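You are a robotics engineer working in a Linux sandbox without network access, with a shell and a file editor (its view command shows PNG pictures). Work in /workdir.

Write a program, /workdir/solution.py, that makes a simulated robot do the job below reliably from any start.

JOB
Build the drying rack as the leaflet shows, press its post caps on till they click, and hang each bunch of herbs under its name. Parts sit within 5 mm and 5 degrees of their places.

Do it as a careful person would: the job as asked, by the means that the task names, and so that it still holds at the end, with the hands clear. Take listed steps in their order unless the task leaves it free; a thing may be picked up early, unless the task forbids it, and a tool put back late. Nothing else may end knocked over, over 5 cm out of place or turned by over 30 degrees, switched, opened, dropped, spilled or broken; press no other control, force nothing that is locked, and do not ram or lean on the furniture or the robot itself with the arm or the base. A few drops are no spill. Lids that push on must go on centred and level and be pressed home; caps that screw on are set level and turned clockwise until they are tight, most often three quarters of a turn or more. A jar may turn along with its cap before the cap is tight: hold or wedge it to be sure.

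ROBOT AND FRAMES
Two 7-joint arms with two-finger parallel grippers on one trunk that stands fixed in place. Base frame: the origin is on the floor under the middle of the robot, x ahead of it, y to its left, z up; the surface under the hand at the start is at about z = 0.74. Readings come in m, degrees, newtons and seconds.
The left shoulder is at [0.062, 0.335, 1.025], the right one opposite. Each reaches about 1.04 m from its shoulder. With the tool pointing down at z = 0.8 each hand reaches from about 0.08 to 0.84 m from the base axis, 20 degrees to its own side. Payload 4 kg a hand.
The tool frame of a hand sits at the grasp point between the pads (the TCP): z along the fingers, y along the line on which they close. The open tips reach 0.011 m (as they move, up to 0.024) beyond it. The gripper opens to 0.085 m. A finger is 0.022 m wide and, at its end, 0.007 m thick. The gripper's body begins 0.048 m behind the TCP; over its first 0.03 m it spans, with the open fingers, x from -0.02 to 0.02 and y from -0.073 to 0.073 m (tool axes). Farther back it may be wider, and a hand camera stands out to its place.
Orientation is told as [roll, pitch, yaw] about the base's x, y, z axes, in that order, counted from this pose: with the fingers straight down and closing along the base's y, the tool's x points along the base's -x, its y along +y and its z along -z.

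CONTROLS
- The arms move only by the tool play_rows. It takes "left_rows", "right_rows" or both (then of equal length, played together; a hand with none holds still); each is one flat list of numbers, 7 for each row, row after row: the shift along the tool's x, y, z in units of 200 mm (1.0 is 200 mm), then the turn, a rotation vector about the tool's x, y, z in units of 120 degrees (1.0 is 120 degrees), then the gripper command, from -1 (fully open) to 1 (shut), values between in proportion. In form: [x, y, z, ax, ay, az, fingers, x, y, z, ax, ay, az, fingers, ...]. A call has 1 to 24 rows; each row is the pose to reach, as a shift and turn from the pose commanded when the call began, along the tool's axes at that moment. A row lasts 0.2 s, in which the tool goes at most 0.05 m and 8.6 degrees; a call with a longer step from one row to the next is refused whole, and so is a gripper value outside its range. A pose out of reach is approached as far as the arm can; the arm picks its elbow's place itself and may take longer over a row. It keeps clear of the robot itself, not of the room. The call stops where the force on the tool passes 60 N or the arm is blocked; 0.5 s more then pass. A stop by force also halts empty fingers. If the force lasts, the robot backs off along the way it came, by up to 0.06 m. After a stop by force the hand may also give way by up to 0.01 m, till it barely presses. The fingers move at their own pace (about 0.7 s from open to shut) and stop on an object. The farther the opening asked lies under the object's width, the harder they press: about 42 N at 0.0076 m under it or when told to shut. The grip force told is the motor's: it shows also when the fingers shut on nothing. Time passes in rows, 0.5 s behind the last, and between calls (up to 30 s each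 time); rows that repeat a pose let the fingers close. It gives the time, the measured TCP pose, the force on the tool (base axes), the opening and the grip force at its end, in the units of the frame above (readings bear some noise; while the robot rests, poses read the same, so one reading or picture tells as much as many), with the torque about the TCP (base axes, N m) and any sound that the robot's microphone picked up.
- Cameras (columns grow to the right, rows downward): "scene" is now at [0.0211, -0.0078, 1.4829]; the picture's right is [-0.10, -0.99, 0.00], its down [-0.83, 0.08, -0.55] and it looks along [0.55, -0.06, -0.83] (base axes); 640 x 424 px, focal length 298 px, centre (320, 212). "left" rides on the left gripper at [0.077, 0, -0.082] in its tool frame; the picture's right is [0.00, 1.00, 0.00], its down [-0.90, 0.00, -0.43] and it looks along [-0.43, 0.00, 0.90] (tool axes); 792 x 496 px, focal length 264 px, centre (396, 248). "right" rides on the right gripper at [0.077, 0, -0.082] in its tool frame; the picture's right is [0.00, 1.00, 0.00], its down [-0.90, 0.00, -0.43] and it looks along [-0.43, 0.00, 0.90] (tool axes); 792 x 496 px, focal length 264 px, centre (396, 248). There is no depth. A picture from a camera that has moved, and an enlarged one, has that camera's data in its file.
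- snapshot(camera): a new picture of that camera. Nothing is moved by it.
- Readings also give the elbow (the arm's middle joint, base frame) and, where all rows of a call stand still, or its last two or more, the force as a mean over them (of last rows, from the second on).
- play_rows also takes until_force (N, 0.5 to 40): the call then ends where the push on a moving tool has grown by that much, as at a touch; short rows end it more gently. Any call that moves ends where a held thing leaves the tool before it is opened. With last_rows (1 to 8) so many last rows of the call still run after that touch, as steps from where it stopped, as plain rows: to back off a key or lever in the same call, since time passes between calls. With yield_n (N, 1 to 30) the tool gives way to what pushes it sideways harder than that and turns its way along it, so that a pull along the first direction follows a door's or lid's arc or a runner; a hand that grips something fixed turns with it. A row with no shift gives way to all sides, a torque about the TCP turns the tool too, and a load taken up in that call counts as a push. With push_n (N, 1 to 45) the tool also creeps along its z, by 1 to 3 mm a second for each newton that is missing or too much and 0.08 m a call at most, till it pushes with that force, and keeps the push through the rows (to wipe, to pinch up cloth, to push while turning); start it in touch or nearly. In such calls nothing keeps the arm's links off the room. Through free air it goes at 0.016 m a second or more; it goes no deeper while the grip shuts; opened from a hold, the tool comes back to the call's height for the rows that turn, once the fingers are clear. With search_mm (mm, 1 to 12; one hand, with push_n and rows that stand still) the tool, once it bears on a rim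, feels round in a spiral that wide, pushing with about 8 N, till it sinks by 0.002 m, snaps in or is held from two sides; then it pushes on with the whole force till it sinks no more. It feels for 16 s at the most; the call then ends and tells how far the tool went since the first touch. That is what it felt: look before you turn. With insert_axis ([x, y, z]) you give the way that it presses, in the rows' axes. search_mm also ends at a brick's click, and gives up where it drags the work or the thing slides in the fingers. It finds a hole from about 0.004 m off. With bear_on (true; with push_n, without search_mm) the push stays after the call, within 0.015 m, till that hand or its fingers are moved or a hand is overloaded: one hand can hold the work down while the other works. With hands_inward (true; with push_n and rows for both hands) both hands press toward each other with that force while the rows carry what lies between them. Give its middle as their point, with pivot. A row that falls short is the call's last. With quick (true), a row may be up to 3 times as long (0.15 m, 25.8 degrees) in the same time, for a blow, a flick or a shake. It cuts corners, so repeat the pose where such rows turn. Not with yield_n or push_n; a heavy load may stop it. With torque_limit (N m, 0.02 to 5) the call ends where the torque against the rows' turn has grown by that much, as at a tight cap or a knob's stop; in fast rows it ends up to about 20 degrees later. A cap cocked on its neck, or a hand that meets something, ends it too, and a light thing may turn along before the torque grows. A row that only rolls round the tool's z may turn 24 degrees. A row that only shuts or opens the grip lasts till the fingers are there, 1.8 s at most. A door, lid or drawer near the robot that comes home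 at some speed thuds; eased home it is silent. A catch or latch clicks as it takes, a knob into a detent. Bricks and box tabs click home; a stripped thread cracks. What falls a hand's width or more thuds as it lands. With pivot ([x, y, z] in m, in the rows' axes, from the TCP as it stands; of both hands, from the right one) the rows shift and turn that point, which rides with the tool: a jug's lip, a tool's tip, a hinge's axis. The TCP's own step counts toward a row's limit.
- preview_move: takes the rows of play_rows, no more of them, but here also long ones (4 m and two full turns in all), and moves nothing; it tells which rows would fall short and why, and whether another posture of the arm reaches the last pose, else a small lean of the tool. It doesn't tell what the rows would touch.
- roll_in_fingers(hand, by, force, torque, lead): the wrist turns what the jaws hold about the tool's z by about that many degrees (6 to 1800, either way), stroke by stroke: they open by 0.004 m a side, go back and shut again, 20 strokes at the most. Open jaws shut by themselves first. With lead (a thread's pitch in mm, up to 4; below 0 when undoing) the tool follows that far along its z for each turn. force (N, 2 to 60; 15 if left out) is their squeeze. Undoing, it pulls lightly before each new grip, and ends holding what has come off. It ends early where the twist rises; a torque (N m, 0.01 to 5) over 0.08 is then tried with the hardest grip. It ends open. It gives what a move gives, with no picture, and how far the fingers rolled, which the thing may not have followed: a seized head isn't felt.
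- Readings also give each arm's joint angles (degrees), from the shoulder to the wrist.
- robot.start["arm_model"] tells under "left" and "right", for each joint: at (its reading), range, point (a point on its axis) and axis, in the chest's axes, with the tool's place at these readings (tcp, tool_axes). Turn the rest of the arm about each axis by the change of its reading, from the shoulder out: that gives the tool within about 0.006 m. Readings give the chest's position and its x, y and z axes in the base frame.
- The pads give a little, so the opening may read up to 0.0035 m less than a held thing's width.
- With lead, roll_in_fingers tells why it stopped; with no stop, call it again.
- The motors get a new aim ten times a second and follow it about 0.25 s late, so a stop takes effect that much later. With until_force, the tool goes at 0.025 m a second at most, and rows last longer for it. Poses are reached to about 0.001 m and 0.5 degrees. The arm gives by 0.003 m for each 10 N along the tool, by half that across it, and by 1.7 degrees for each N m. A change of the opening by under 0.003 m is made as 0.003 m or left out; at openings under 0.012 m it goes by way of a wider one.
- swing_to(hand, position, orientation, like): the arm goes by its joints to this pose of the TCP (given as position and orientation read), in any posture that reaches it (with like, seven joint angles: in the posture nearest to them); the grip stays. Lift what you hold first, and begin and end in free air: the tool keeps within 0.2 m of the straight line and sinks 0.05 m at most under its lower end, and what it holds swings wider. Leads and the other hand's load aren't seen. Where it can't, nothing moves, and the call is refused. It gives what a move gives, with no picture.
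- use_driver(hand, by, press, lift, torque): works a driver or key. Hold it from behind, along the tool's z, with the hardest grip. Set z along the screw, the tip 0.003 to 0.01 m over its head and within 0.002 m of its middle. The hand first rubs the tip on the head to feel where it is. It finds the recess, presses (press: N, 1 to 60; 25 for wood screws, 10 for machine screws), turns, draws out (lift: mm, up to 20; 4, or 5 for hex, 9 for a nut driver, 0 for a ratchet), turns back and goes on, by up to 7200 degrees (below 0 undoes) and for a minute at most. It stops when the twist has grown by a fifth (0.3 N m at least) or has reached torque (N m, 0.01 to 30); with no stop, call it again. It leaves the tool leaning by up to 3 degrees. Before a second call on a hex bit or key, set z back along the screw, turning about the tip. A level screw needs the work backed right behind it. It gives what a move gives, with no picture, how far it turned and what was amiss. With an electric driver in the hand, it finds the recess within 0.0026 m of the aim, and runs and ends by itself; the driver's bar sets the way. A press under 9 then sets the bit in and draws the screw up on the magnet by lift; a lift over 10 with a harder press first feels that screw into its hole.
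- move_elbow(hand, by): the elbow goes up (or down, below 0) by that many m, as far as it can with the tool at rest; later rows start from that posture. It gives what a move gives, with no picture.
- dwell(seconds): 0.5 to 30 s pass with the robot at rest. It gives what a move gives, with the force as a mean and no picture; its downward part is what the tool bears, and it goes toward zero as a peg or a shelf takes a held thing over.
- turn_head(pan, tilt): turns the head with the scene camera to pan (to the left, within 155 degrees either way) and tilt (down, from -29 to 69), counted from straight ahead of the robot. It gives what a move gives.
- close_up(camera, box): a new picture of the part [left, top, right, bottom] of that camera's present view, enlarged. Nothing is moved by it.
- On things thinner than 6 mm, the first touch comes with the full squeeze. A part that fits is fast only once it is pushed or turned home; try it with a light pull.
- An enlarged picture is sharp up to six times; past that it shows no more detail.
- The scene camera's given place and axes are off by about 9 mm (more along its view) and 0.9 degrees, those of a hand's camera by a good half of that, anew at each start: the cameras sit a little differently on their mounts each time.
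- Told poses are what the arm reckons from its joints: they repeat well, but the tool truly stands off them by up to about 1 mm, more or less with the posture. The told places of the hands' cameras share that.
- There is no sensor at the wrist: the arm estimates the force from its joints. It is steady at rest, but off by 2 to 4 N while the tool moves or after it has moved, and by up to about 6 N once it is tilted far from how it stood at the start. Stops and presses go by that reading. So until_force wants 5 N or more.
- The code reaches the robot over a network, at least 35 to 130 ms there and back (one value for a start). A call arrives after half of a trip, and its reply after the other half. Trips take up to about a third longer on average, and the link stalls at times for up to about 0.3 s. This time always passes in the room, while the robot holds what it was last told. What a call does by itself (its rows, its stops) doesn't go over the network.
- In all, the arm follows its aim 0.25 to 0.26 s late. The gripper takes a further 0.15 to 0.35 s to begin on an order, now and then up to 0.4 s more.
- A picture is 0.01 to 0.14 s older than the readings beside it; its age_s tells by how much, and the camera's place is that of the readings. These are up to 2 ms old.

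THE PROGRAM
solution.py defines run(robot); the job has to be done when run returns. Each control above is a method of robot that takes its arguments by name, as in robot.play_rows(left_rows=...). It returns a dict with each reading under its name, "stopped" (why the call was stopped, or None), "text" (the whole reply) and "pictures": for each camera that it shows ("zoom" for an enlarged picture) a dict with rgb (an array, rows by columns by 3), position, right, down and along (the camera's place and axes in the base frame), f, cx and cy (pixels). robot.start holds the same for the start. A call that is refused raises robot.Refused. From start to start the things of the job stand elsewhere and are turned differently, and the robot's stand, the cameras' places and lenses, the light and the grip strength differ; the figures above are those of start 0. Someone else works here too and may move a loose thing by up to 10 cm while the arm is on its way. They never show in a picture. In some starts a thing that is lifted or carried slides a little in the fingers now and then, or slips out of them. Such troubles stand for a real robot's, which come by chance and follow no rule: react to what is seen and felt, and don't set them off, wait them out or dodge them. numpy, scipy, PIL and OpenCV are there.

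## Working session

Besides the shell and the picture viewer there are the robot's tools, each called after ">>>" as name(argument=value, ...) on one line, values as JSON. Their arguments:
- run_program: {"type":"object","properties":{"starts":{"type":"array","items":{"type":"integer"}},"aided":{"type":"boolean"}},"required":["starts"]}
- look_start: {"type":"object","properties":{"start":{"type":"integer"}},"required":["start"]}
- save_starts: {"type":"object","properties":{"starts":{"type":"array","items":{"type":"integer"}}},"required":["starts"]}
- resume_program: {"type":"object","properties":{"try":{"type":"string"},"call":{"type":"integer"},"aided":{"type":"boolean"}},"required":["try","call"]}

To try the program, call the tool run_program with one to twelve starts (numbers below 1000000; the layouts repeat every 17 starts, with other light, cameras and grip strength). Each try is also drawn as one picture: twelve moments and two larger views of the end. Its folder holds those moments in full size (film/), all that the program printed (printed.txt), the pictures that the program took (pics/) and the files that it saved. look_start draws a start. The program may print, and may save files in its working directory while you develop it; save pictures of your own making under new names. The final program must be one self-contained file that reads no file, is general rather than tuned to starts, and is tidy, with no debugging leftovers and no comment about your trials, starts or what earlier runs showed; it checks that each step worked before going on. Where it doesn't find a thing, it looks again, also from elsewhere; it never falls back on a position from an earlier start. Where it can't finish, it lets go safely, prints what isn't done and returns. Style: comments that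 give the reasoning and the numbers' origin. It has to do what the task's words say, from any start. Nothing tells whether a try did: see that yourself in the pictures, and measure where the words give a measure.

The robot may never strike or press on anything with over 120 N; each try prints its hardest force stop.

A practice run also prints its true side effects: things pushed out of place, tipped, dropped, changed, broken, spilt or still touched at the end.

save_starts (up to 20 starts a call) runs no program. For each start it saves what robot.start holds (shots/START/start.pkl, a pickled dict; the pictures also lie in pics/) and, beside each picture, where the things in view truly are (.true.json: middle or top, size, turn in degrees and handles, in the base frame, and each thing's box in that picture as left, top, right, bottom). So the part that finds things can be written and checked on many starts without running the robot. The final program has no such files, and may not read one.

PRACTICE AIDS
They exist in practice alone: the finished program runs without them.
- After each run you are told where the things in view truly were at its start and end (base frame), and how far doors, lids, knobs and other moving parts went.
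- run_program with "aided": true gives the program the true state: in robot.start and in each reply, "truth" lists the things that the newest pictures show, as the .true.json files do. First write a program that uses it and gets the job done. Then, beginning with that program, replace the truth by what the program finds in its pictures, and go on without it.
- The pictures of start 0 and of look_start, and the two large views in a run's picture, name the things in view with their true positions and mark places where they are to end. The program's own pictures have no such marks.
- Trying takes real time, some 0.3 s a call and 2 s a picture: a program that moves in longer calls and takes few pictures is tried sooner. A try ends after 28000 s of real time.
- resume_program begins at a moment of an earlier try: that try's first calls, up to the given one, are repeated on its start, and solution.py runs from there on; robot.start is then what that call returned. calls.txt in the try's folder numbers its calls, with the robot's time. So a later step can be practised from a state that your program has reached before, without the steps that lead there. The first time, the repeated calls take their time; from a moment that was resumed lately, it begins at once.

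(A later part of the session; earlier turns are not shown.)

```bash
cd /workdir && cat src/70_handling.py src/75_site.py src/76_rack.py
```

```text
# ---------------------------------------------------------------- looking about, taking and laying down

class Grasp:
    """A hand's way to take a part: grip is the part's pose in the tool frame, and opening how
    wide the fingers come down."""

    def __init__(self, hand, grip, width, opening, cost):
        self.hand, self.grip, self.width, self.opening, self.cost = hand, grip, width, opening, cost

    def approach(self, T):
        tool = T @ inv(self.grip)
        return [tool @ shift(z=-0.08), tool]


class Handler:
    """Moves the hands about the table, and loose parts with them."""

    def __init__(self, robot):
        self.body = Body(robot)
        self.hands, self.bench, self.surveyed = self.body.hands, Bench(self.body), False

    def free_hands(self):
        return [hand for hand in self.hands if not hand.load]

    def park(self, hand, poses=()):
        """Takes a hand back beside its shoulder, or further out if the other is to pass near by."""
        T = hand.parks[any(np.linalg.norm((U - hand.parks[0])[:2, 3]) < 0.35 for U in poses)]
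        if apart(hand.tool, T)[0] > 0.02:
            hand.travel([T], self.bench.obstacles(arm=hand.other))

    def travel(self, hand, poses):
        """Takes a hand to the first of some poses, with the other one out of its way."""
        try:
            self.park(hand.other, poses)
        except NoWay:
            self.park(hand)
            self.park(hand.other, poses)
        hand.travel(poses, self.bench.obstacles(arm=hand.other))

    # ---- looking

    def viewpoints(self, hand, target, directions, distance, obstacles):
        """The best few poses from which a hand's camera looks at target along one of these
        directions, as (cost, hand, pose). Each direction comes with a cost of its own."""
        options = []
        for direction, cost in sorted(directions, key=lambda d: d[1]):
            if options and min(o[0] for o in options) < cost + 1.5:
                break
            right = unit(np.cross(direction, Z + 0.01 * X))
            eye = pose(target - distance * direction, np.array([right, np.cross(direction, right), direction]).T)
            for roll in (0, 90, 180, 270):
                # The target goes 10 degrees above the picture's middle, clear of the fingers.
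                tool = eye @ turn(Z, roll) @ turn(X, -10) @ inv(hand.camera.on_tool)
                if obstacles.gap(placed(hand.bulk(OPEN), tool))[0] > 0.025:
                    options.append((cost + hand.ease([tool], obstacles), hand, tool))
        return [option for option in options if np.isfinite(option[0])]

    def point_camera(self, viewpoints, alone=False):
        """Goes to the best viewpoint that a way leads to. Returns the camera, or None."""
        for _, hand, tool in sorted(viewpoints, key=lambda option: option[0])[:4]:
            try:
                if alone:
                    self.travel(hand, [tool])
                else:
                    hand.travel([tool], self.bench.obstacles(arm=hand.other))
            except NoWay:
                continue
            if not hand.load and hand.width < OPEN - 0.005:
                hand.fingers(OPEN)
            return hand.camera
        return None

    def visit(self, target, directions, distance):
        """Brings a hand's camera, a free one's if there is one, to look at target along one of these
        directions, the earlier the better. Returns the camera, or None if no hand can."""
        ranked = [(direction, 0.4 * rank) for rank, direction in enumerate(unit(directions))]
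        return self.point_camera([option for hand in self.free_hands() or self.hands
                                  for option in self.viewpoints(hand, target, ranked, distance, self.bench.obstacles())], True)

    def overlook(self, point, distance=0.33):
        """A view from above of the table about a point, or None."""
        out = unit(np.r_[point[:2], 0])
        camera = self.visit(np.r_[point[:2], self.bench.level], [lean * out - Z for lean in (0, 0.3, 0.6, 1.0)], distance)
        return camera and camera.look()

    def survey(self):
        """Finds the table and the kit. Each hand looks twice, turned half round in between, which
        shows up how its camera sits on it."""
        bench = self.bench
        bench.parts.clear()
        self.body.call("turn_head", pan=0, tilt=50)
        lo, hi = bench.sketch(self.body.scene.look())
        views = []
        for ahead, aside, up, attitude in ((0.09, 0.28, 0.33, DOWN), (0.2, 0.25, 0.32, turn(Z, 180) @ DOWN @ turn(Y, 25))):
            for hand in self.hands[::-1]:
                place = shift(lo[0] + ahead, (lo[1] + hi[1]) / 2 + aside * hand.side, TABLE + up)
                hand.travel([place @ attitude], bench.obstacles(arm=hand.other))
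                views.append(hand.camera.look())
        bench.take_stock(views)
        self.recover(views)
        bench.furnish(views)
        self.surveyed = True

    def recover(self, views=()):
        """Looks for the parts that are missing, first where one was last and then all over the table."""
        bench = self.bench
        cells = bench.plan.point(np.argwhere(bench.top))
        lo, hi = cells.min(0), cells.max(0)
        points = [lo + (hi - lo) * (u, v, 0) for u in (0.2, 0.6) for v in (0.15, 0.5, 0.85)]
        if bench.last_seen is not None:
            points = [bench.last_seen] + sorted(points, key=lambda p: np.linalg.norm(p - bench.last_seen))
        views = list(views)
        for point in points:
            if not bench.missing():
                return
            view = self.overlook(point)
            if view:
                views.append(view)
                bench.search(views[-3:], tumbled=True)
        if bench.missing():
            raise Trouble("not found: " + ", ".join(kind.name for kind in bench.missing()))

    # ---- taking

    def grasps(self, part, T, hands, onward=([],), building=False, slide=(), later=0, enough=4):
        """The best few ways to take a part that lies at T and to carry on with it: straight on
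        through the poses slide, or after a free move through any one of the lists in onward."""
        hold, options = HOLDS[part.kind], []
        obstacles = self.bench.obstacles([part], later=later)
        beyond = self.bench.obstacles([part])
        for grip, width, cost in hold.grips(T, self.bench.level):
            cost = hold.awkwardness(grip) if building else cost
            if not np.isfinite(cost):
                continue
            for slack in (6 * MM, 3 * MM):
                grasp = Grasp(None, grip, width, width + 2 * slack, 0)
                gap = obstacles.gap(placed(hand_balls(grasp.opening), straight(grasp.approach(T), 0.01))).min()
                if gap > 3 * MM:
                    break
            if gap < 1 * MM:
                continue
            cost += 2 * max(0, 1 - gap / (8 * MM)) + (slack < 6 * MM) / 2
            before = grasp.approach(T) + [U @ inv(grip) for U in slide]
            for chain in onward:
                tools = [U @ inv(grip) for U in chain]
                loaded = tools or before[1:]
                if beyond.gap(placed(hand_balls(width + 6 * MM), straight(loaded, 0.01))).min() > 1 * MM:
                    stretches = [hand.chain.stretch(before + tools) for hand in hands]
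                    options += [(cost + 20 * max(0, stretch - 0.85), hand, grasp, before, tools, cost)
                                for hand, stretch in zip(hands, stretches) if stretch < 0.99]
        found, takes, failed = [], {}, part.tried if T is part.T else []
        for _, hand, grasp, before, tools, cost in sorted(options, key=lambda option: option[0]):
            if (hand, grasp) not in takes:
                takes[hand, grasp] = hand.ways(before, obstacles)
            first, strain = takes[hand, grasp]
            if len(first):
                second, more = hand.ways(tools, beyond) if tools else (first, strain)
                total = (strain + np.linalg.norm(first - hand.q, axis=1) / 300)[:, None] + more + cdist(first, second) / 150
                if total.size:
                    # What has failed on this part before is tried last.
                    cost += sum(1.5 + 2 * (stride(grip, grasp.grip, 0.01, 5) < 1) for other, grip in failed if other is hand)
                    cost += 2 * building * part.balked.count(hand)
                    found.append(Grasp(hand, grasp.grip, grasp.width, grasp.opening, cost + total.min()))
            if len(found) >= enough * (1 + 2 * len(failed + part.balked)):
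                break
        return sorted(found, key=lambda grasp: grasp.cost)

    def check(self, hand, part):
        """Makes sure from a close picture that a part lies where it should."""
        corners = apply(part.T, part.kind.corners)
        if not self.bench.confirm(part, [hand.camera.look(np.vstack([corners - 0.015, corners + 0.015]))]):
            self.bench.lose(part)
            raise Trouble(f"the {part.kind.name} is not where it lay")

    def take(self, part, grasp, then=None):
        """Shuts the fingers on a part, with a look before and after. then are the tool's poses
        that are to follow; by default the part is lifted."""
        hand, name = grasp.hand, part.kind.name
        part.tried.append((hand, grasp.grip))
        approach = grasp.approach(part.T)
        self.travel(hand, approach + (then or [shift(z=0.05) @ approach[-1]]))
        hand.fingers(grasp.opening)
        self.check(hand, part)
        # The grip that was planned, but level and at the right height for the part as it now lies.
        grip = min((g for g, _, _ in HOLDS[part.kind].grips(part.T, self.bench.level)), key=lambda g: stride(g, grasp.grip, 0.01, 10))
        tool = part.T @ inv(grip)
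        try:
            hand.follow([tool @ shift(z=-0.045), tool @ shift(z=-0.035)], 0.02)
            if hand.feel(tool[:3, 3] - hand.tool[:3, 3], 9, 3.5 * MM):
                raise Trouble(f"the fingers met something on their way to the {name}")
            hand.hone(tool, tolerance=0.6 * MM)
            hand.fingers(grasp.width - 8 * MM)  # that far under its width gives the full squeeze
            note("took", name, hand.width / MM, float(hand.read("finger_force")), hand.read("wrist_force"))  # dev
            if not -5 * MM < hand.width - grasp.width < 3 * MM:
                raise Trouble(f"the fingers missed the {name}")
            self.check(hand, part)
        except Trouble:
            hand.fingers(max(grasp.opening, hand.width + 6 * MM) if hand.opening < grasp.opening else grasp.opening)
            hand.go(tool @ shift(z=-0.08))
            if part in self.bench.parts:
                self.check(hand, part)
            raise
        hand.load, hand.grip, hand.gripped = part, inv(hand.tool) @ part.T, hand.width
        if then is None:
            hand.go(shift(z=0.05) @ hand.tool, 0.015)

    # ---- laying down

    def free_places(self, part, keep_off):
        """Poses in which a part can lie well clear of the others and of the cells keep_off,
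        those nearest to the robot's easy reach first."""
        bench, kind = self.bench, part.kind
        taken = ~bench.top | bench.covered(bench.resting([part]), 0) | keep_off
        room = (distance_transform_edt(~taken) * bench.plan.cell).astype(np.float32)
        rest = pose(-part.middle * (1, 1, 0) - bench.level * Z) @ part.T
        places = []
        for yaw in range(0, 360, 30):
            T = turn(Z, yaw) @ rest
            least = cv2.erode(room, centred(kind, bench.plan.cell).outline(kind, T).astype(np.uint8))[::6, ::6]
            for index in np.argwhere(least > 12 * MM):
                p = bench.plan.point(6 * index, bench.level)
                cost = np.linalg.norm((p - part.middle) * (1, 1, 0)) + abs(p[0] - 0.5) + 10 * max(0, 0.03 - least[tuple(index)])
                places.append((cost, pose(p) @ T))
        return [T for _, T in sorted(places, key=lambda place: place[0])]

    def put_down(self, hand, T):
        part = hand.load
        tool = T @ inv(hand.grip)
        self.travel(hand, [shift(z=0.05) @ tool, tool])
        hand.go(shift(z=0.015) @ tool, 0.015)
        hand.feel(-0.0155 * Z, 6)
        hand.let_go()
        part.T, part.tried, part.fittings = T, [], 0
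        self.check(hand, part)

    def lay_aside(self, part, onward, later, keep_off=False):
        """Moves a part to a free place from which it can be built in by way of onward, once
        that many of the rack's seats are filled."""
        holder = next((hand for hand in self.hands if hand.load is part), None)
        obstacles, tried, best = self.bench.obstacles(), [], (np.inf, None, None)
        for T in self.free_places(part, keep_off):
            if any(stride(T, U, 0.06, 20) < 1 for U in tried):
                continue
            tried.append(T)
            down, grasp = [shift(z=0.05) @ T, T], None
            if holder:
                tools = [U @ inv(holder.grip) for U in down]
                clear = obstacles.gap(placed(hand_balls(holder.width + 0.01), tools)).min() > 4 * MM
                cost = holder.ease(tools, obstacles) if clear else np.inf
            else:
                grasp = next(iter(self.grasps(part, part.T, self.free_hands(), [down], enough=2)), None)
                cost = grasp.cost if grasp else np.inf
            if cost < best[0]:
                again = self.grasps(part, T, self.hands, onward, True, later=later, enough=2)
                if again and cost + again[0].cost < best[0]:
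                    best = cost + again[0].cost, T, grasp
            # Moves that cost about 2 each are easy ones; the longer the search, the less choosy.
            if best[0] < 4.5 + len(tried) / 15 or len(tried) > 200:
                break
        cost, T, grasp = best
        if T is not None:
            note("aside", part.kind.name, len(tried), cost, apply(T, part.kind.middle))  # dev
            if grasp:
                self.take(part, grasp)
            return self.put_down(holder or grasp.hand, T)
        raise NoWay(f"there is no place to lay the {part.kind.name} aside")


# ---------------------------------------------------------------- where the rack is built

FACING = -90  # the heading of the rack's x when its front faces the robot


def unfitness(x, y, yaw, shoulders, margin):
    """How far a place of the base is from being fit for building, in metres; 0 if it is. With
    its fingers down a hand gets a screen over the posts up to 0.7 m from its shoulder, and with
    them level it needs 0.5 m of room before the pegs."""
    reach = np.max([np.hypot(x - s[0], y - s[1]) for s in shoulders], axis=0)
    return (np.maximum(0, reach - 0.7 + margin) + np.maximum(0, 0.5 + margin - x)
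            + np.maximum(0, np.radians(np.abs(wrap(yaw - FACING)) - 15) * 0.3 + 2 * margin))


def slide_path(bench, base, shoulders):
    """Poses along which the base can slide to a fit place, over as little as may be of the other
    parts. It is the cheapest way through a lattice of places (9 mm) and headings (5 degrees)."""
    (x, y), yaw = base.T[:2, 3], heading(base.T[:, 0])
    plan, every = bench.plan, 3
    # Costs per cell covered: the rail is soon lifted, other parts are best given a wide berth.
    loose = [p for p in bench.resting([base]) if p.kind is not RAIL]
    costs = 50.0 * ~bench.top + bench.covered(loose, 4 * MM) + 0.005 * bench.covered(loose, 0.018)
    costs += 0.002 * bench.covered(bench.resting(loose + [base]), 6 * MM)
    touch = bench.covered(loose, 4 * MM) * 1.0
    swing = wrap(FACING - yaw)
    yaws = yaw + 5 * np.arange(np.floor(min(swing, 0) / 5) - 3, np.ceil(max(swing, 0) / 5) + 4)
    start = np.rint(plan.index((x, y))).astype(int)
    rows, columns = (np.unique(np.clip(s + every * np.arange(*span), s % every, n - 1 - (n - 1 - s) % every))
                     for s, span, n in zip(start, ((-42, 10), (-24, 25)), plan.shape))
    stamps = [centred(BASE, plan.cell).outline(BASE, turn(Z, a)).astype(np.float32) for a in yaws]
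    cost, touch = (np.array([cv2.filter2D(m, -1, stamp)[np.ix_(rows, columns)] for stamp in stamps]) for m in (costs, touch))
    cost += 1 + 30 * (touch > 0.5)
    nodes = np.arange(cost.size).reshape(cost.shape)
    tails, heads, lengths = [], [], []
    for step in itertools.product((-1, 0, 1), repeat=3):
        if step > (0, 0, 0):
            a, b = (nodes[tuple(slice(max(0, s * d), n + min(0, s * d)) for d, n in zip(step, nodes.shape))].ravel() for s in (1, -1))
            tails, heads = tails + [a], heads + [b]
            lengths.append(np.linalg.norm(step) * (cost.flat[a] + cost.flat[b]) / 2)
    graph = csr_matrix((np.concatenate(lengths), (np.concatenate(tails), np.concatenate(heads))), shape=(cost.size,) * 2)
    first = nodes[np.abs(yaws - yaw).argmin(), np.searchsorted(rows, start[0]), np.searchsorted(columns, start[1])]
    total, before = dijkstra(graph, False, first, True)
    grid = np.meshgrid(yaws, x + (rows - start[0]) * plan.cell, y + (columns - start[1]) * plan.cell, indexing="ij")
    node = np.argmin(total + 5 * cost.ravel() + 1e5 * unfitness(grid[1], grid[2], grid[0], shoulders, 0.018).ravel())
    way = [node]
    while way[-1] != first:
        way.append(before[way[-1]])
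    way = np.array([g.flat[way[::-1]] for g in grid]).T
    way[1:-1] = (way[:-2] + way[1:-1] + way[2:]) / 3
    return [shift(px, py, base.T[2, 3]) @ turn(Z, a) for a, px, py in way]


class Rack:
    """The base with what has been built on it."""

    def __init__(self, bench):
        self.bench, self.seats = bench, leaflet()

    @property
    def base(self):
        return self.bench.of(BASE)[0]

    @property
    def T(self):
        return self.base.T

    def built(self):
        return [p for p in self.bench.parts if p.seat]

    def open_seats(self):
        return [seat for seat in self.seats if seat not in [p.seat for p in self.bench.parts]]

    def stands_at(self, T):
        self.base.T = T
        for part in self.built():
            part.T = T @ part.seat.T
        self.reserve(T)

    def reserve(self, T):
        """Marks the room of a finished rack at T, with some to spare: the keys may push it back."""
        spare = np.array([(-8, -8, -8), (8, 20, 8)]) * MM
        self.bench.reserved = [(seat.kind.bulk + spare, T @ seat.T) for seat in self.seats]

    def ways_in(self, seat, site=None):
        """For each way round that a part fits its seat, its poses from 40 mm before the joint."""
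        site = self.T if site is None else site
        return [[site @ T @ turned for T in (seat.before(seat.depth + 0.04), seat.before(0), seat.T)] for turned in seat.turns]

    def seats_for(self, part):
        """The seats that a loose part may still take."""
        if part.kind is not BUNCH:
            return [seat for seat in self.open_seats() if seat.kind is part.kind]
        # Each label has its herb's colour. Pairing all six at once cancels how much paler the labels are.
        bunches, weights = self.bench.of(BUNCH), (0.7, 1, 2)
        unlike = cdist(np.array([b.colour for b in bunches]) * weights, self.bench.of(RAIL)[0].colour * weights, "sqeuclidean")
        return [self.seats[-6:][linear_sum_assignment(unlike)[1][bunches.index(part)]]]

    def shapes_besides(self, kinds=(BASE, POST, SCREEN, RAIL), parts=()):
        """All that may hide these kinds of its parts, and these other parts."""
        return self.bench.shapes([p for p in [self.base] + self.built() if p.kind in kinds] + list(parts))

    def guess(self, T, mm, kinds=(BASE, POST, SCREEN, RAIL), about=None):
        """The guess that it stands level within some mm of T, going by the edges of these kinds
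        of parts. With points given in about, only the edges within 70 mm of them count."""
        pieces = [(p.kind.shape, p.seat.T if p.seat else np.eye(4)) for p in [self.base] + self.built() if p.kind in kinds]
        T = pose(T[:3, 3]) @ turn(Z, heading(T[:, 0]))
        sigma = spread((mm, mm, 0.8), (0.15, 0.15, mm / 3))
        if about is None:
            return Guess(Shape.joined(pieces), T, sigma, T)
        return Guess(Shape.joined(pieces), T, sigma, T @ pose(about.mean(0)), lambda points: cdist(points, about).min(1) < 0.07)

    def holds(self, part, seat, views, cameras=None):
        """Whether these views show a part in a seat, within the job's 5 mm and 5 degrees. A bunch
        is free to swing and twist on its peg. An empty seat matches up to 0.4 of the edges by chance."""
        home, free = self.T @ seat.T, seat.kind is BUNCH
        guess = Guess(seat.kind.shape, home, spread(2, (4, 4, 10) if free else 1.5), home)
        joint = self.guess(self.T, 1.5, seat.hosts, seat.joints)
        fit([guess, joint], [copy.copy(view) for view in views], self.shapes_besides(seat.hosts, [part]), cameras)
        off, angle = apart(joint.T @ seat.T, guess.T)
        note("holds", seat.name, guess.share, guess.shown, joint.share, untwist(inv(joint.T @ seat.T) @ guess.T) / spread(1, 1))  # dev
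        show(views, [guess, joint], self.shapes_besides(seat.hosts, [part]))  # dev
        return guess.share > 0.5 and off < 4.5 * MM and angle < (15 if free else 5)

    def find(self, view):
        """Its pose in a view, or None: first near where it was, then up to 0.12 m from there. The bare
        base matches by up to 0.6 when it has moved along its length, so it has to match better."""
        others, tries = self.shapes_besides() + self.bench.carried(), []
        sure = 0.55 if self.built() else 0.72
        for reach, yaws, enough in ((0, (0,), sure), (0.02, (-5, 0, 5), sure), (0.12, (-16, -8, 0, 8, 16), 0.5)):
            steps = np.arange(-reach, reach + MM, 0.02)
            for x, y, yaw in itertools.product(steps, steps, yaws):
                tries.append(self.guess(shift(x, y) @ self.T @ turn(Z, yaw), 6.0))
                fit(tries[-1:], [view], others)
            best = self.guess(max(tries, key=lambda guess: guess.score).T, 1.5)
            fit([best], [view], others)
            note("rack", reach, best.share, best.shown, untwist(inv(self.T) @ best.T) / spread(1, 1))  # dev
            show([view], [best], others)  # dev
            if best.share > enough and best.shown > 40:
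                return best.T
        return None
```

```bash
cd /workdir && cat src/78_fitting.py src/80_build.py
```

```text
# ---------------------------------------------------------------- putting a part into its seat

class Astray(Trouble):
    """The rack is not where it stood."""


class Fitting:
    """A held part on its way into its seat, turned one of the ways that it fits.

    The rack slides on the table at about 4 N, less than the arm can feel, and a part may turn in
    the fingers. So every step is judged from pictures that show the part and the rack together,
    in which the cameras' errors cancel. watcher is the other hand's camera, looking on from the side."""

    def __init__(self, rack, hand, seat, turned):
        self.rack, self.hand, self.seat, self.turned, self.part = rack, hand, seat, turned, hand.load
        self.tips = apply(inv(seat.before(seat.depth) @ turned), seat.joints)  # where the part meets the rack
        self.watcher, self.drift = None, None  # drift corrects the watcher's place in its present posture

    @property
    def way(self):
        return self.rack.T[:3, :3] @ self.seat.way

    def tool(self, short):
        """The hand's pose with the part that far short of home."""
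        return self.rack.T @ self.seat.before(short) @ self.turned @ inv(self.hand.grip)

    def course(self):
        return [self.tool(self.seat.depth + 0.04), self.tool(0), shift(z=-self.seat.drop) @ self.tool(0)]

    def offsets(self, short=0.0):
        """From each tip to where it belongs with the part that far short of home."""
        return apply(self.tool(short) @ self.hand.grip, self.tips) - apply(self.hand.tool @ self.hand.grip, self.tips)

    @property
    def short(self):
        return np.max(self.offsets() @ self.way)

    def clear(self):
        """Whether the hand stays off the rack and the other parts with the grip as it is."""
        balls = placed(hand_balls(self.hand.width + 6 * MM), straight(self.course(), 0.01))
        return self.rack.bench.obstacles().gap(balls).min() > 0

    def ease(self):
        """What it costs the arm to go this way in; infinite if it can't."""
        return self.hand.ease(self.course(), self.rack.bench.obstacles()) if self.clear() else np.inf

    # ---- measuring

    def views(self, T):
        """Both cameras' views of the joints and of the part at T."""
        centres = np.vstack([apply(self.rack.T, self.seat.joints), apply(T, self.tips), apply(T @ inv(self.hand.grip), 0.015 * Z)])
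        points = (centres[:, None] + 0.04 * np.vstack([np.eye(3), -np.eye(3)])).reshape(-1, 3)
        return [camera.look(points) for camera in (self.hand.camera, self.watcher) if camera]

    def joint(self, T, mm):
        """The guess for the rack. Its parts have play, so only those at the joint count."""
        return self.rack.guess(T, mm, self.seat.hosts, self.seat.joints)

    def eye(self):
        """The guess for the watcher's drift, which stays the same once it has been found."""
        if self.drift is None:
            return Guess(None, np.eye(4), spread(1.0, 0.15), np.eye(4))
        return Guess(None, self.drift, spread(0.3, 0.03), np.eye(4))

    def fitted(self, views, part, rack):
        """Fits these guesses, and returns them with the watcher's."""
        eye = self.eye()
        fit([part, rack], [copy.copy(view) for view in views], self.rack.shapes_besides(self.seat.hosts), {self.watcher: eye})
        return part, rack, eye

    def measure(self, mm, pushed=0.0):
        """Finds the grip and the rack anew. The rack's place is known to some mm, unless it has
        been pushed along."""
        hand = self.hand
        joints = self.seat.joints  # dev
        views = self.views(hand.tool @ hand.grip)
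        pads = hand.tool @ shift(z=0.015)
        roll = 4.0 if self.part.kind is BUNCH else 0.7  # its round neck rolls between the pads

        def held(T, slid, turned):
            return Guess(self.part.kind.shape, T, spread((slid, 0.6, slid), (roll, turned, 0.7)), pads)

        def better(a, b):
            return a.score > b.score + 1 + 0.1 * abs(b.score)

        was = hand.tool @ hand.grip
        best = self.fitted(views, held(was, 0.8, 1.0), self.joint(self.rack.T, mm))
        # The pads fix a part's place across them; along them it may have slid and turned.
        slips = [turn(Y, angle) for angle in (0, 5, -5, 10, -10, 15, -15, 20, -20)] + [pose(s * 6 * MM * axis) for s in (-1, 1) for axis in (X, Z)]
        for slip in slips:
            other = self.fitted(views, held(pads @ slip @ inv(pads) @ was, 2.0, 2.5), self.joint(best[1].T, mm))
            best = other if better(other[0], best[0]) else best
        for moved in np.arange(0, pushed + 4 * MM, 5 * MM):
            other = self.fitted(views, held(best[0].T, 0.8, 1.0), self.joint(pose(moved * self.way) @ self.rack.T, 4.0))
            best = other if better(other[1], best[1]) else best
        part, rack, eye = self.fitted(views, held(best[0].T, 0.8, 1.0), self.joint(best[1].T, 1.0))
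        note("measure", len(views), part.share, rack.share, rack.shown, untwist(inv(pads) @ part.T @ inv(was) @ pads) / spread(1, 1),  # dev
             untwist(inv(self.rack.T @ pose(joints.mean(0))) @ rack.T @ pose(joints.mean(0))) / spread(1, 1), untwist(eye.T)[:3] / MM)  # dev
        show(views, [part, rack], self.rack.shapes_besides(self.seat.hosts), self.watcher, eye)  # dev
        if part.share < 0.35:
            raise Trouble(f"the {self.part.kind.name} can't be made out in the fingers")
        hand.grip, self.drift = inv(hand.tool) @ part.T, eye.T
        if rack.share > 0.35:
            self.rack.stands_at(rack.T)
        elif rack.shown > 15 or self.short < self.seat.depth + 0.025:  # further off, the joint may be out of view
            raise Astray("the rack is not where it stood")

    # ---- moving

    def hone(self, short):
        self.hand.hone(self.tool(short), apply(self.hand.grip, self.tips))

    def aim(self):
        """Brings the part to 4 mm before the joint, in line with it."""
        depth = self.seat.depth
        self.measure(2.0)
        for gap in (0.012, 0.004, 0.004):
            if not self.clear():
                raise Trouble(f"the {self.part.kind.name} sits too askew in the fingers")
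            self.hone(depth + gap)
            self.measure(0.7)
            note("aim", gap / MM, self.offsets(depth + gap).ravel() / MM)  # dev
            if np.linalg.norm(self.offsets(depth + gap), axis=1).max() < 1 * MM:
                break
        self.hone(depth + 0.004)

    def push(self, short):
        """Pushes on till the part is that far short of home. A stop after some progress may be
        mere friction. The long way down the posts goes faster."""
        for _ in range(5):
            before = self.short
            far = before - short > 0.06
            move = self.offsets(short + 0.01 * far).mean(0) @ self.way * self.way
            stopped = self.hand.feel(move, 7, 5 * MM if far else 1.5 * MM)
            if (not stopped and not far) or before - self.short < 2.5 * MM:
                break
        note("pushed", short / MM, self.short / MM, self.hand.read("wrist_force"))  # dev

    def reach(self, short, slack):
        """Pushes and looks till the part is within slack of that far from home, and tells whether
        it got there. Pushing 2 mm further takes up the play of the posts; a loop meets no stop."""
        for _ in range(3):
            before = self.short
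            self.push(short - 2 * MM * (self.part.kind is not BUNCH))
            self.measure(0.7, pushed=(before - self.short) * (self.way[2] > -0.5))
            note("reach", short / MM, self.short / MM, self.offsets().ravel() / MM)  # dev
            if self.short < short + slack:
                return True
            if self.short > min(before - 1 * MM, self.seat.depth - 2 * MM):
                break
        return False

    def click(self):
        """Presses a cap home, and tells whether it is: one that has not snapped stands 1.8 mm proud."""
        self.hand.press(self.way, 33)
        self.measure(0.7)
        note("press", self.short / MM, self.hand.read("wrist_force"), self.hand.body.sound)  # dev
        return self.short < (1.5 if self.hand.body.clicked else 0.5) * MM

    def insert(self):
        """Tries once to get the part home, and tells whether it is. The first push is short, so
        that a miss shifts the rack by less than a centimetre."""
        self.hand.body.sound = ""
        self.aim()
        entered = self.reach(self.seat.depth - self.seat.entry, 3 * MM)
        if not entered and self.part.kind is POST:  # its foot has 0.4 mm of room, finer than one camera can tell
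            self.hand.grope(self.way)
            self.measure(1.5)
            note("groped", self.short / MM, self.offsets().ravel() / MM)  # dev
            entered = self.short < self.seat.depth - 5 * MM
        if not entered:
            return False
        return self.click() if self.part.kind is CAP else self.reach(0, self.seat.slack)

    def withdraw(self):
        """Draws the part straight back to 15 mm before the joint."""
        self.hand.go(pose(min(0, self.offsets(self.seat.depth + 0.015).mean(0) @ self.way) * self.way) @ self.hand.tool, 0.006)

    def complete(self):
        """Gets the part home and lets it go. After a try that fails it is drawn back."""
        for _ in range(4):
            try:
                home = self.insert()
            except Trouble:
                if not self.hand.emptied:
                    self.withdraw()
                raise
            if home:
                if self.seat.drop:
                    self.hand.go(shift(z=-self.seat.drop) @ self.hand.tool, 0.004)
                return self.hand.let_go()
            self.withdraw()
        raise Trouble(f"{self.seat.name} won't go home")

    def holds(self):
        """Whether the part has stayed in its seat without the hand."""
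        return self.rack.holds(self.part, self.seat, self.views(self.rack.T @ self.seat.T @ self.turned), {self.watcher: self.eye()})


# ---------------------------------------------------------------- building

class Builder(Handler):
    """Does the leaflet's steps."""

    def __init__(self, robot):
        super().__init__(robot)
        self.rack = Rack(self.bench)
        self.roomy = None  # the rack's pose at which every loose part was last known to stay in reach

    def set_aside(self, part, site=None, keep_off=False):
        seats = self.rack.seats_for(part)
        self.lay_aside(part, self.rack.ways_in(seats[0], site), self.rack.seats.index(seats[-1]), keep_off)

    def free_both(self):
        for hand in self.hands:
            if hand.load:
                self.set_aside(hand.load)

    # ---- the base

    def find_front(self):
        """Looks for the pale lettering on the long side of the base that faces the robot more."""
        base = self.rack.base
        if base.T[:3, 1] @ base.middle < 0:
            base.T = base.T @ turn(Z, 180)
        for _ in range(2):
            camera = self.visit(apply(base.T, (0, -0.055, 0.009)), [base.T[:3, 1] - steep * Z for steep in (1, 1.7, 2.5)], 0.2)
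            if camera:
                x, z = np.meshgrid(np.arange(-45, 45, 0.5), np.arange(4, 15, 0.5))
                points = apply(base.T, np.column_stack([x.ravel(), np.full(x.size, -55), z.ravel()]) * MM)
                light = colours([camera.look(points)], points, self.bench.shapes([base]))[:, 0]
                if np.isfinite(light).mean() > 0.4:
                    contrast = np.ptp(np.nanpercentile(light, (30, 95)))
                    note("lettering", contrast)  # dev
                    base.T, base.checked = base.T @ turn(Z, 0 if contrast > 0.4 else 180), True
                    return
            base.T = base.T @ turn(Z, 180)
        raise Trouble("neither long side of the base can be seen")

    def place_base(self):
        """Slides the base to where both arms can build on it, with its front to the robot."""
        shoulders = [hand.chain.shoulder for hand in self.hands]
        for _ in range(12):
            base = self.rack.base
            if not base.checked:
                self.find_front()
            if unfitness(*base.T[:2, 3], heading(base.T[:, 0]), shoulders, 0) == 0:
                return self.rack.stands_at(base.T)
            path = slide_path(self.bench, base, shoulders)
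            swept = np.any([self.bench.plan.outline(BASE, T, 2 * MM) for T in straight(path, 0.01, 3)], axis=0)
            swept |= self.bench.plan.outline(BASE, path[-1], 0.02)  # the fingers need room beside it
            in_way = [p for p in self.bench.resting([base]) if (self.bench.covered([p], 0) & swept).any()]
            note("path", len(path), path[-1][:2, 3], heading(path[-1][:, 0]), [p.kind.name for p in in_way])  # dev
            if in_way:
                self.clear_away(min(in_way, key=lambda p: p.kind is RAIL), path[-1], swept)
            else:
                self.slide(base, path)
        raise Trouble("the base does not get to its place")

    def clear_away(self, part, site, swept):
        """Takes a part out of the base's way. The long rail seldom has a place to go before the
        posts are off the table, so one hand keeps it till then."""
        self.rack.reserve(site)
        if part.kind is not RAIL:
            return self.set_aside(part, site, swept)
        grasps = self.grasps(part, part.T, self.hands[:1]) or self.grasps(part, part.T, self.hands[1:])
        if not grasps:
            raise Trouble("no hand can take the rail")
        self.take(part, grasps[0])

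    def slide(self, base, path):
        """Draws the base along as much of the path as one grip allows. It is too heavy to be
        lifted by one end."""
        for share in (1, 0.7, 0.45, 0.25):
            stretch = [shift(z=1 * MM) @ T for T in path[:max(2, round(share * len(path)))]]
            grasps = self.grasps(base, base.T, self.free_hands(), slide=stretch)
            if grasps:
                break
        else:
            if len(self.free_hands()) == 2:
                raise Trouble("no hand can slide the base")
            return self.free_both()
        hand, planned = grasps[0].hand, base.T
        self.take(base, grasps[0], [T @ inv(grasps[0].grip) for T in stretch])
        try:
            if apart(planned, base.T)[0] < 5 * MM:
                hand.follow([T @ inv(hand.grip) for T in stretch + [shift(z=-1 * MM) @ stretch[-1]]], 0.008, 2.0)
        finally:
            hand.let_go()
        base.tried.clear()
        self.find_rack()

    def find_rack(self):
        """Looks at the rack from before and above."""
        target = apply(self.rack.T, (0, 0, 0.08 if self.rack.built() else 0))
        out = unit(target * (1, 1, 0))
        for slopes_down in ((1.0, 1.7, 0.6), (3.0, 0.4)):
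            camera = self.visit(target, [out - steep * Z for steep in slopes_down], 0.33)
            T = camera and self.rack.find(camera.look())
            if T is not None:
                return self.rack.stands_at(T)
        if not self.rack.built():
            self.bench.lose(self.rack.base)
        raise Trouble("the rack can't be found")

    def make_room(self):
        """Moves the parts that no hand could get at once the rack stands beside them."""
        if self.roomy is not None and stride(self.roomy, self.rack.T, 0.012, 4) < 1:
            return
        roomy = self.rack.T
        for part in self.bench.resting([self.rack.base] + self.rack.built()):
            if not self.grasps(part, part.T, self.hands, later=self.rack.seats.index(self.rack.seats_for(part)[-1]), enough=1):
                try:
                    self.set_aside(part)
                except NoWay:  # there may be a way once a hand is free or other parts are gone
                    roomy = None
        self.roomy = roomy

    # ---- building a part in

    def watch(self, fitting):
        """Brings the other hand's camera to a side view of the joint, if that hand is free and
        can get there. A held part slips in the plane of the pads, which is best seen face on;
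        30 degrees off that, the holes show too."""
        hand, seat = fitting.hand, fitting.seat
        steps = hand.chain.trace(hand.q, straight(fitting.course() + [fitting.tool(0) @ shift(z=-0.07)]))[0][:, 0]
        obstacles = self.bench.obstacles(balls=hand.balls(steps[::2]).reshape(-1, 4))
        joints = apply(self.rack.T, seat.joints - 5 * MM * seat.way)
        holder = placed(hand_balls(hand.width), fitting.tool(seat.depth))[0]
        options = []
        for azimuth, steep in itertools.product(range(0, 360, 15), (0.2, 0.5, 0.9)):
            direction = unit(turn(Z, azimuth)[:3, 0] - steep * Z)
            eye = joints.mean(0) - 0.27 * direction
            covered = behind(holder, joints, eye).any() or any(
                hidden(shape.boxes, apply(inv(T), joints), apply(inv(T), eye)).any() for shape, T in self.bench.shapes())
            if not covered and direction @ fitting.way > 0.1:
                off = np.degrees(np.arccos(abs(direction @ hand.tool[:3, 1])))
                options.append((direction, ((off - 30) / 20) ** 2))
        if not hand.other.load and options:
            fitting.watcher = self.point_camera(self.viewpoints(hand.other, joints.mean(0), options, 0.27, obstacles))
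        note("watch", len(options), fitting.watcher and (inv(self.rack.T) @ fitting.watcher.place())[:3, 2])  # dev

    def build_in(self, fitting):
        hand, seat = fitting.hand, fitting.seat
        self.travel(hand, fitting.course())
        self.watch(fitting)
        T = fitting.watcher and self.rack.find(fitting.watcher.look())
        if T is not None and stride(self.rack.T, T, 0.008, 3) > 1:
            self.rack.stands_at(T)
            raise Trouble("the rack has been moved")
        try:
            fitting.complete()
        except Trouble:
            if hand.load and not hand.emptied:
                raise
            hand.load = None  # it may have slipped into its seat
        if not fitting.holds() and not self.sits(fitting.part, seat):
            self.bench.lose(fitting.part)
            raise Trouble(f"{seat.name} did not stay in its place")
        fitting.part.seat = seat
        self.rack.stands_at(self.rack.T)

    def sits(self, part, seat):
        """Whether a close look of its own shows a part in a seat. It is tried from both sides of the front."""
        corners = apply(self.rack.T @ seat.T, seat.kind.corners)
        part.T = self.rack.T @ seat.T
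        for side in (-1, 1):
            directions = [self.rack.T[:3, :3] @ (aside * side, 1, -steep) for steep in (0.4, 0.8) for aside in (0.4, 0.15)]
            camera = self.visit(part.middle, directions, 0.25)
            if camera and self.rack.holds(part, seat, [camera.look(np.vstack([corners - 0.05, corners + 0.05]))]):
                return True
        return False

    def offer(self, hand, seat):
        """Builds in the part that a hand holds, or else lays it down to be taken anew."""
        part = hand.load
        if hand.other.load:
            with suppress(NoWay):  # its camera is wanted, but it can be done without
                return self.set_aside(hand.other.load)
        fitting = min((Fitting(self.rack, hand, seat, turned) for turned in seat.turns), key=Fitting.ease)
        part.fittings += 1
        if part.fittings <= 2 and np.isfinite(fitting.ease()):
            return self.build_in(fitting)
        part.balked.append(hand)
        self.set_aside(part)

    def fetch(self, seat):
        """Takes the handiest part for a seat, or first lays one where it can be taken the right way."""
        parts = [p for p in self.bench.resting() if not p.seat and seat in self.rack.seats_for(p)]
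        options = [(grasp, part) for part in parts
                   for grasp in self.grasps(part, part.T, self.free_hands(), self.rack.ways_in(seat), True)[:1]]
        grasp, part = min(options, key=lambda option: option[0].cost, default=(None, None))
        if grasp and len(part.tried) < 3:
            note("fill", seat.name, grasp.hand.name, grasp.cost, part.middle)  # dev
            return self.take(part, grasp)
        if len(self.free_hands()) < 2:
            return self.free_both()
        for part in sorted(parts, key=lambda p: len(p.tried)):
            with suppress(NoWay):
                return self.set_aside(part)
        raise NoWay(f"no hand can get at {seat.name}")

    def advance(self):
        """Does whatever comes next, going by how things stand."""
        for hand in self.hands:
            if hand.emptied:
                part, hand.load = hand.load, None
                part.T = hand.tool @ hand.grip
                self.bench.lose(part)
        if not self.surveyed:
            self.survey()
        self.recover()
        seat = self.rack.open_seats()[0]
        for hand in self.hands:
            if hand.load and seat in self.rack.seats_for(hand.load):
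                try:
                    return self.offer(hand, seat)
                except Astray:
                    self.find_rack()
                    raise
        if not self.rack.built():
            self.place_base()
        elif seat.kind is not POST:
            self.free_both()
        self.make_room()
        self.fetch(seat)

    def inspect(self):
        """Looks the finished rack over from the front. A part that this view leaves in doubt gets
        a closer look, and if it isn't there, its seat is open again."""
        target, back = apply(self.rack.T, (0, 0, 0.16)), self.rack.T[:3, 1]
        camera = self.visit(target, [back - steep * Z for steep in (0.4, 0.7, 0.2)], 0.35)
        views = [camera.look(apply(self.rack.T, list(itertools.product((-0.17, 0.17), (-0.06, 0.06), (0, 0.3)))))] if camera else []
        T = self.rack.find(views[0]) if views else None
        if T is None:
            self.find_rack()
        else:
            self.rack.stands_at(T)
        for part in self.rack.built():
            if not self.rack.holds(part, part.seat, views) and not self.sits(part, part.seat):
                self.bench.lose(part)
                raise Trouble(f"{part.seat.name} has left its place")

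    def work(self):
        """Fills the seats one by one. After a mishap the next step starts from what is then seen."""
        steps, mishap = Counter(), None
        while self.rack.open_seats():
            checkpoint(self)  # dev
            steps[self.rack.open_seats()[0]] += 1
            if max(steps.values()) > 16:  # a seat takes two steps if all goes well
                raise Trouble(mishap or "the parts can't be taken the right way round")
            try:
                self.advance()
                if not self.rack.open_seats():
                    self.inspect()
            except Trouble as trouble:
                note("TROUBLE", trouble)  # dev
                mishap = str(trouble)

    def stand_down(self):
        """Lays down whatever the hands hold, and takes them clear of the rack."""
        for hand in self.hands:
            with suppress(Trouble):
                if hand.load:
                    self.lay_aside(hand.load, ([],), 0)
            with suppress(Trouble):
                if hand.load:  # no free place is in reach, so it goes down where it is
                    hand.feel((self.bench.level - hand.tool[2, 3]) * Z, 6, 4 * MM)
                    hand.let_go()
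        for hand in self.hands + self.hands[:1]:  # the first may have to wait for the second
            with suppress(Trouble):
                self.park(hand)


def run(robot):
    builder = Builder(robot)
    try:
        builder.work()
        print("The rack is built and the herbs are hung.")
    except Trouble as trouble:
        print(f"Gave up: {trouble}. Not done: " + ", ".join(seat.name for seat in builder.rack.open_seats()) + ".")
    builder.stand_down()
```

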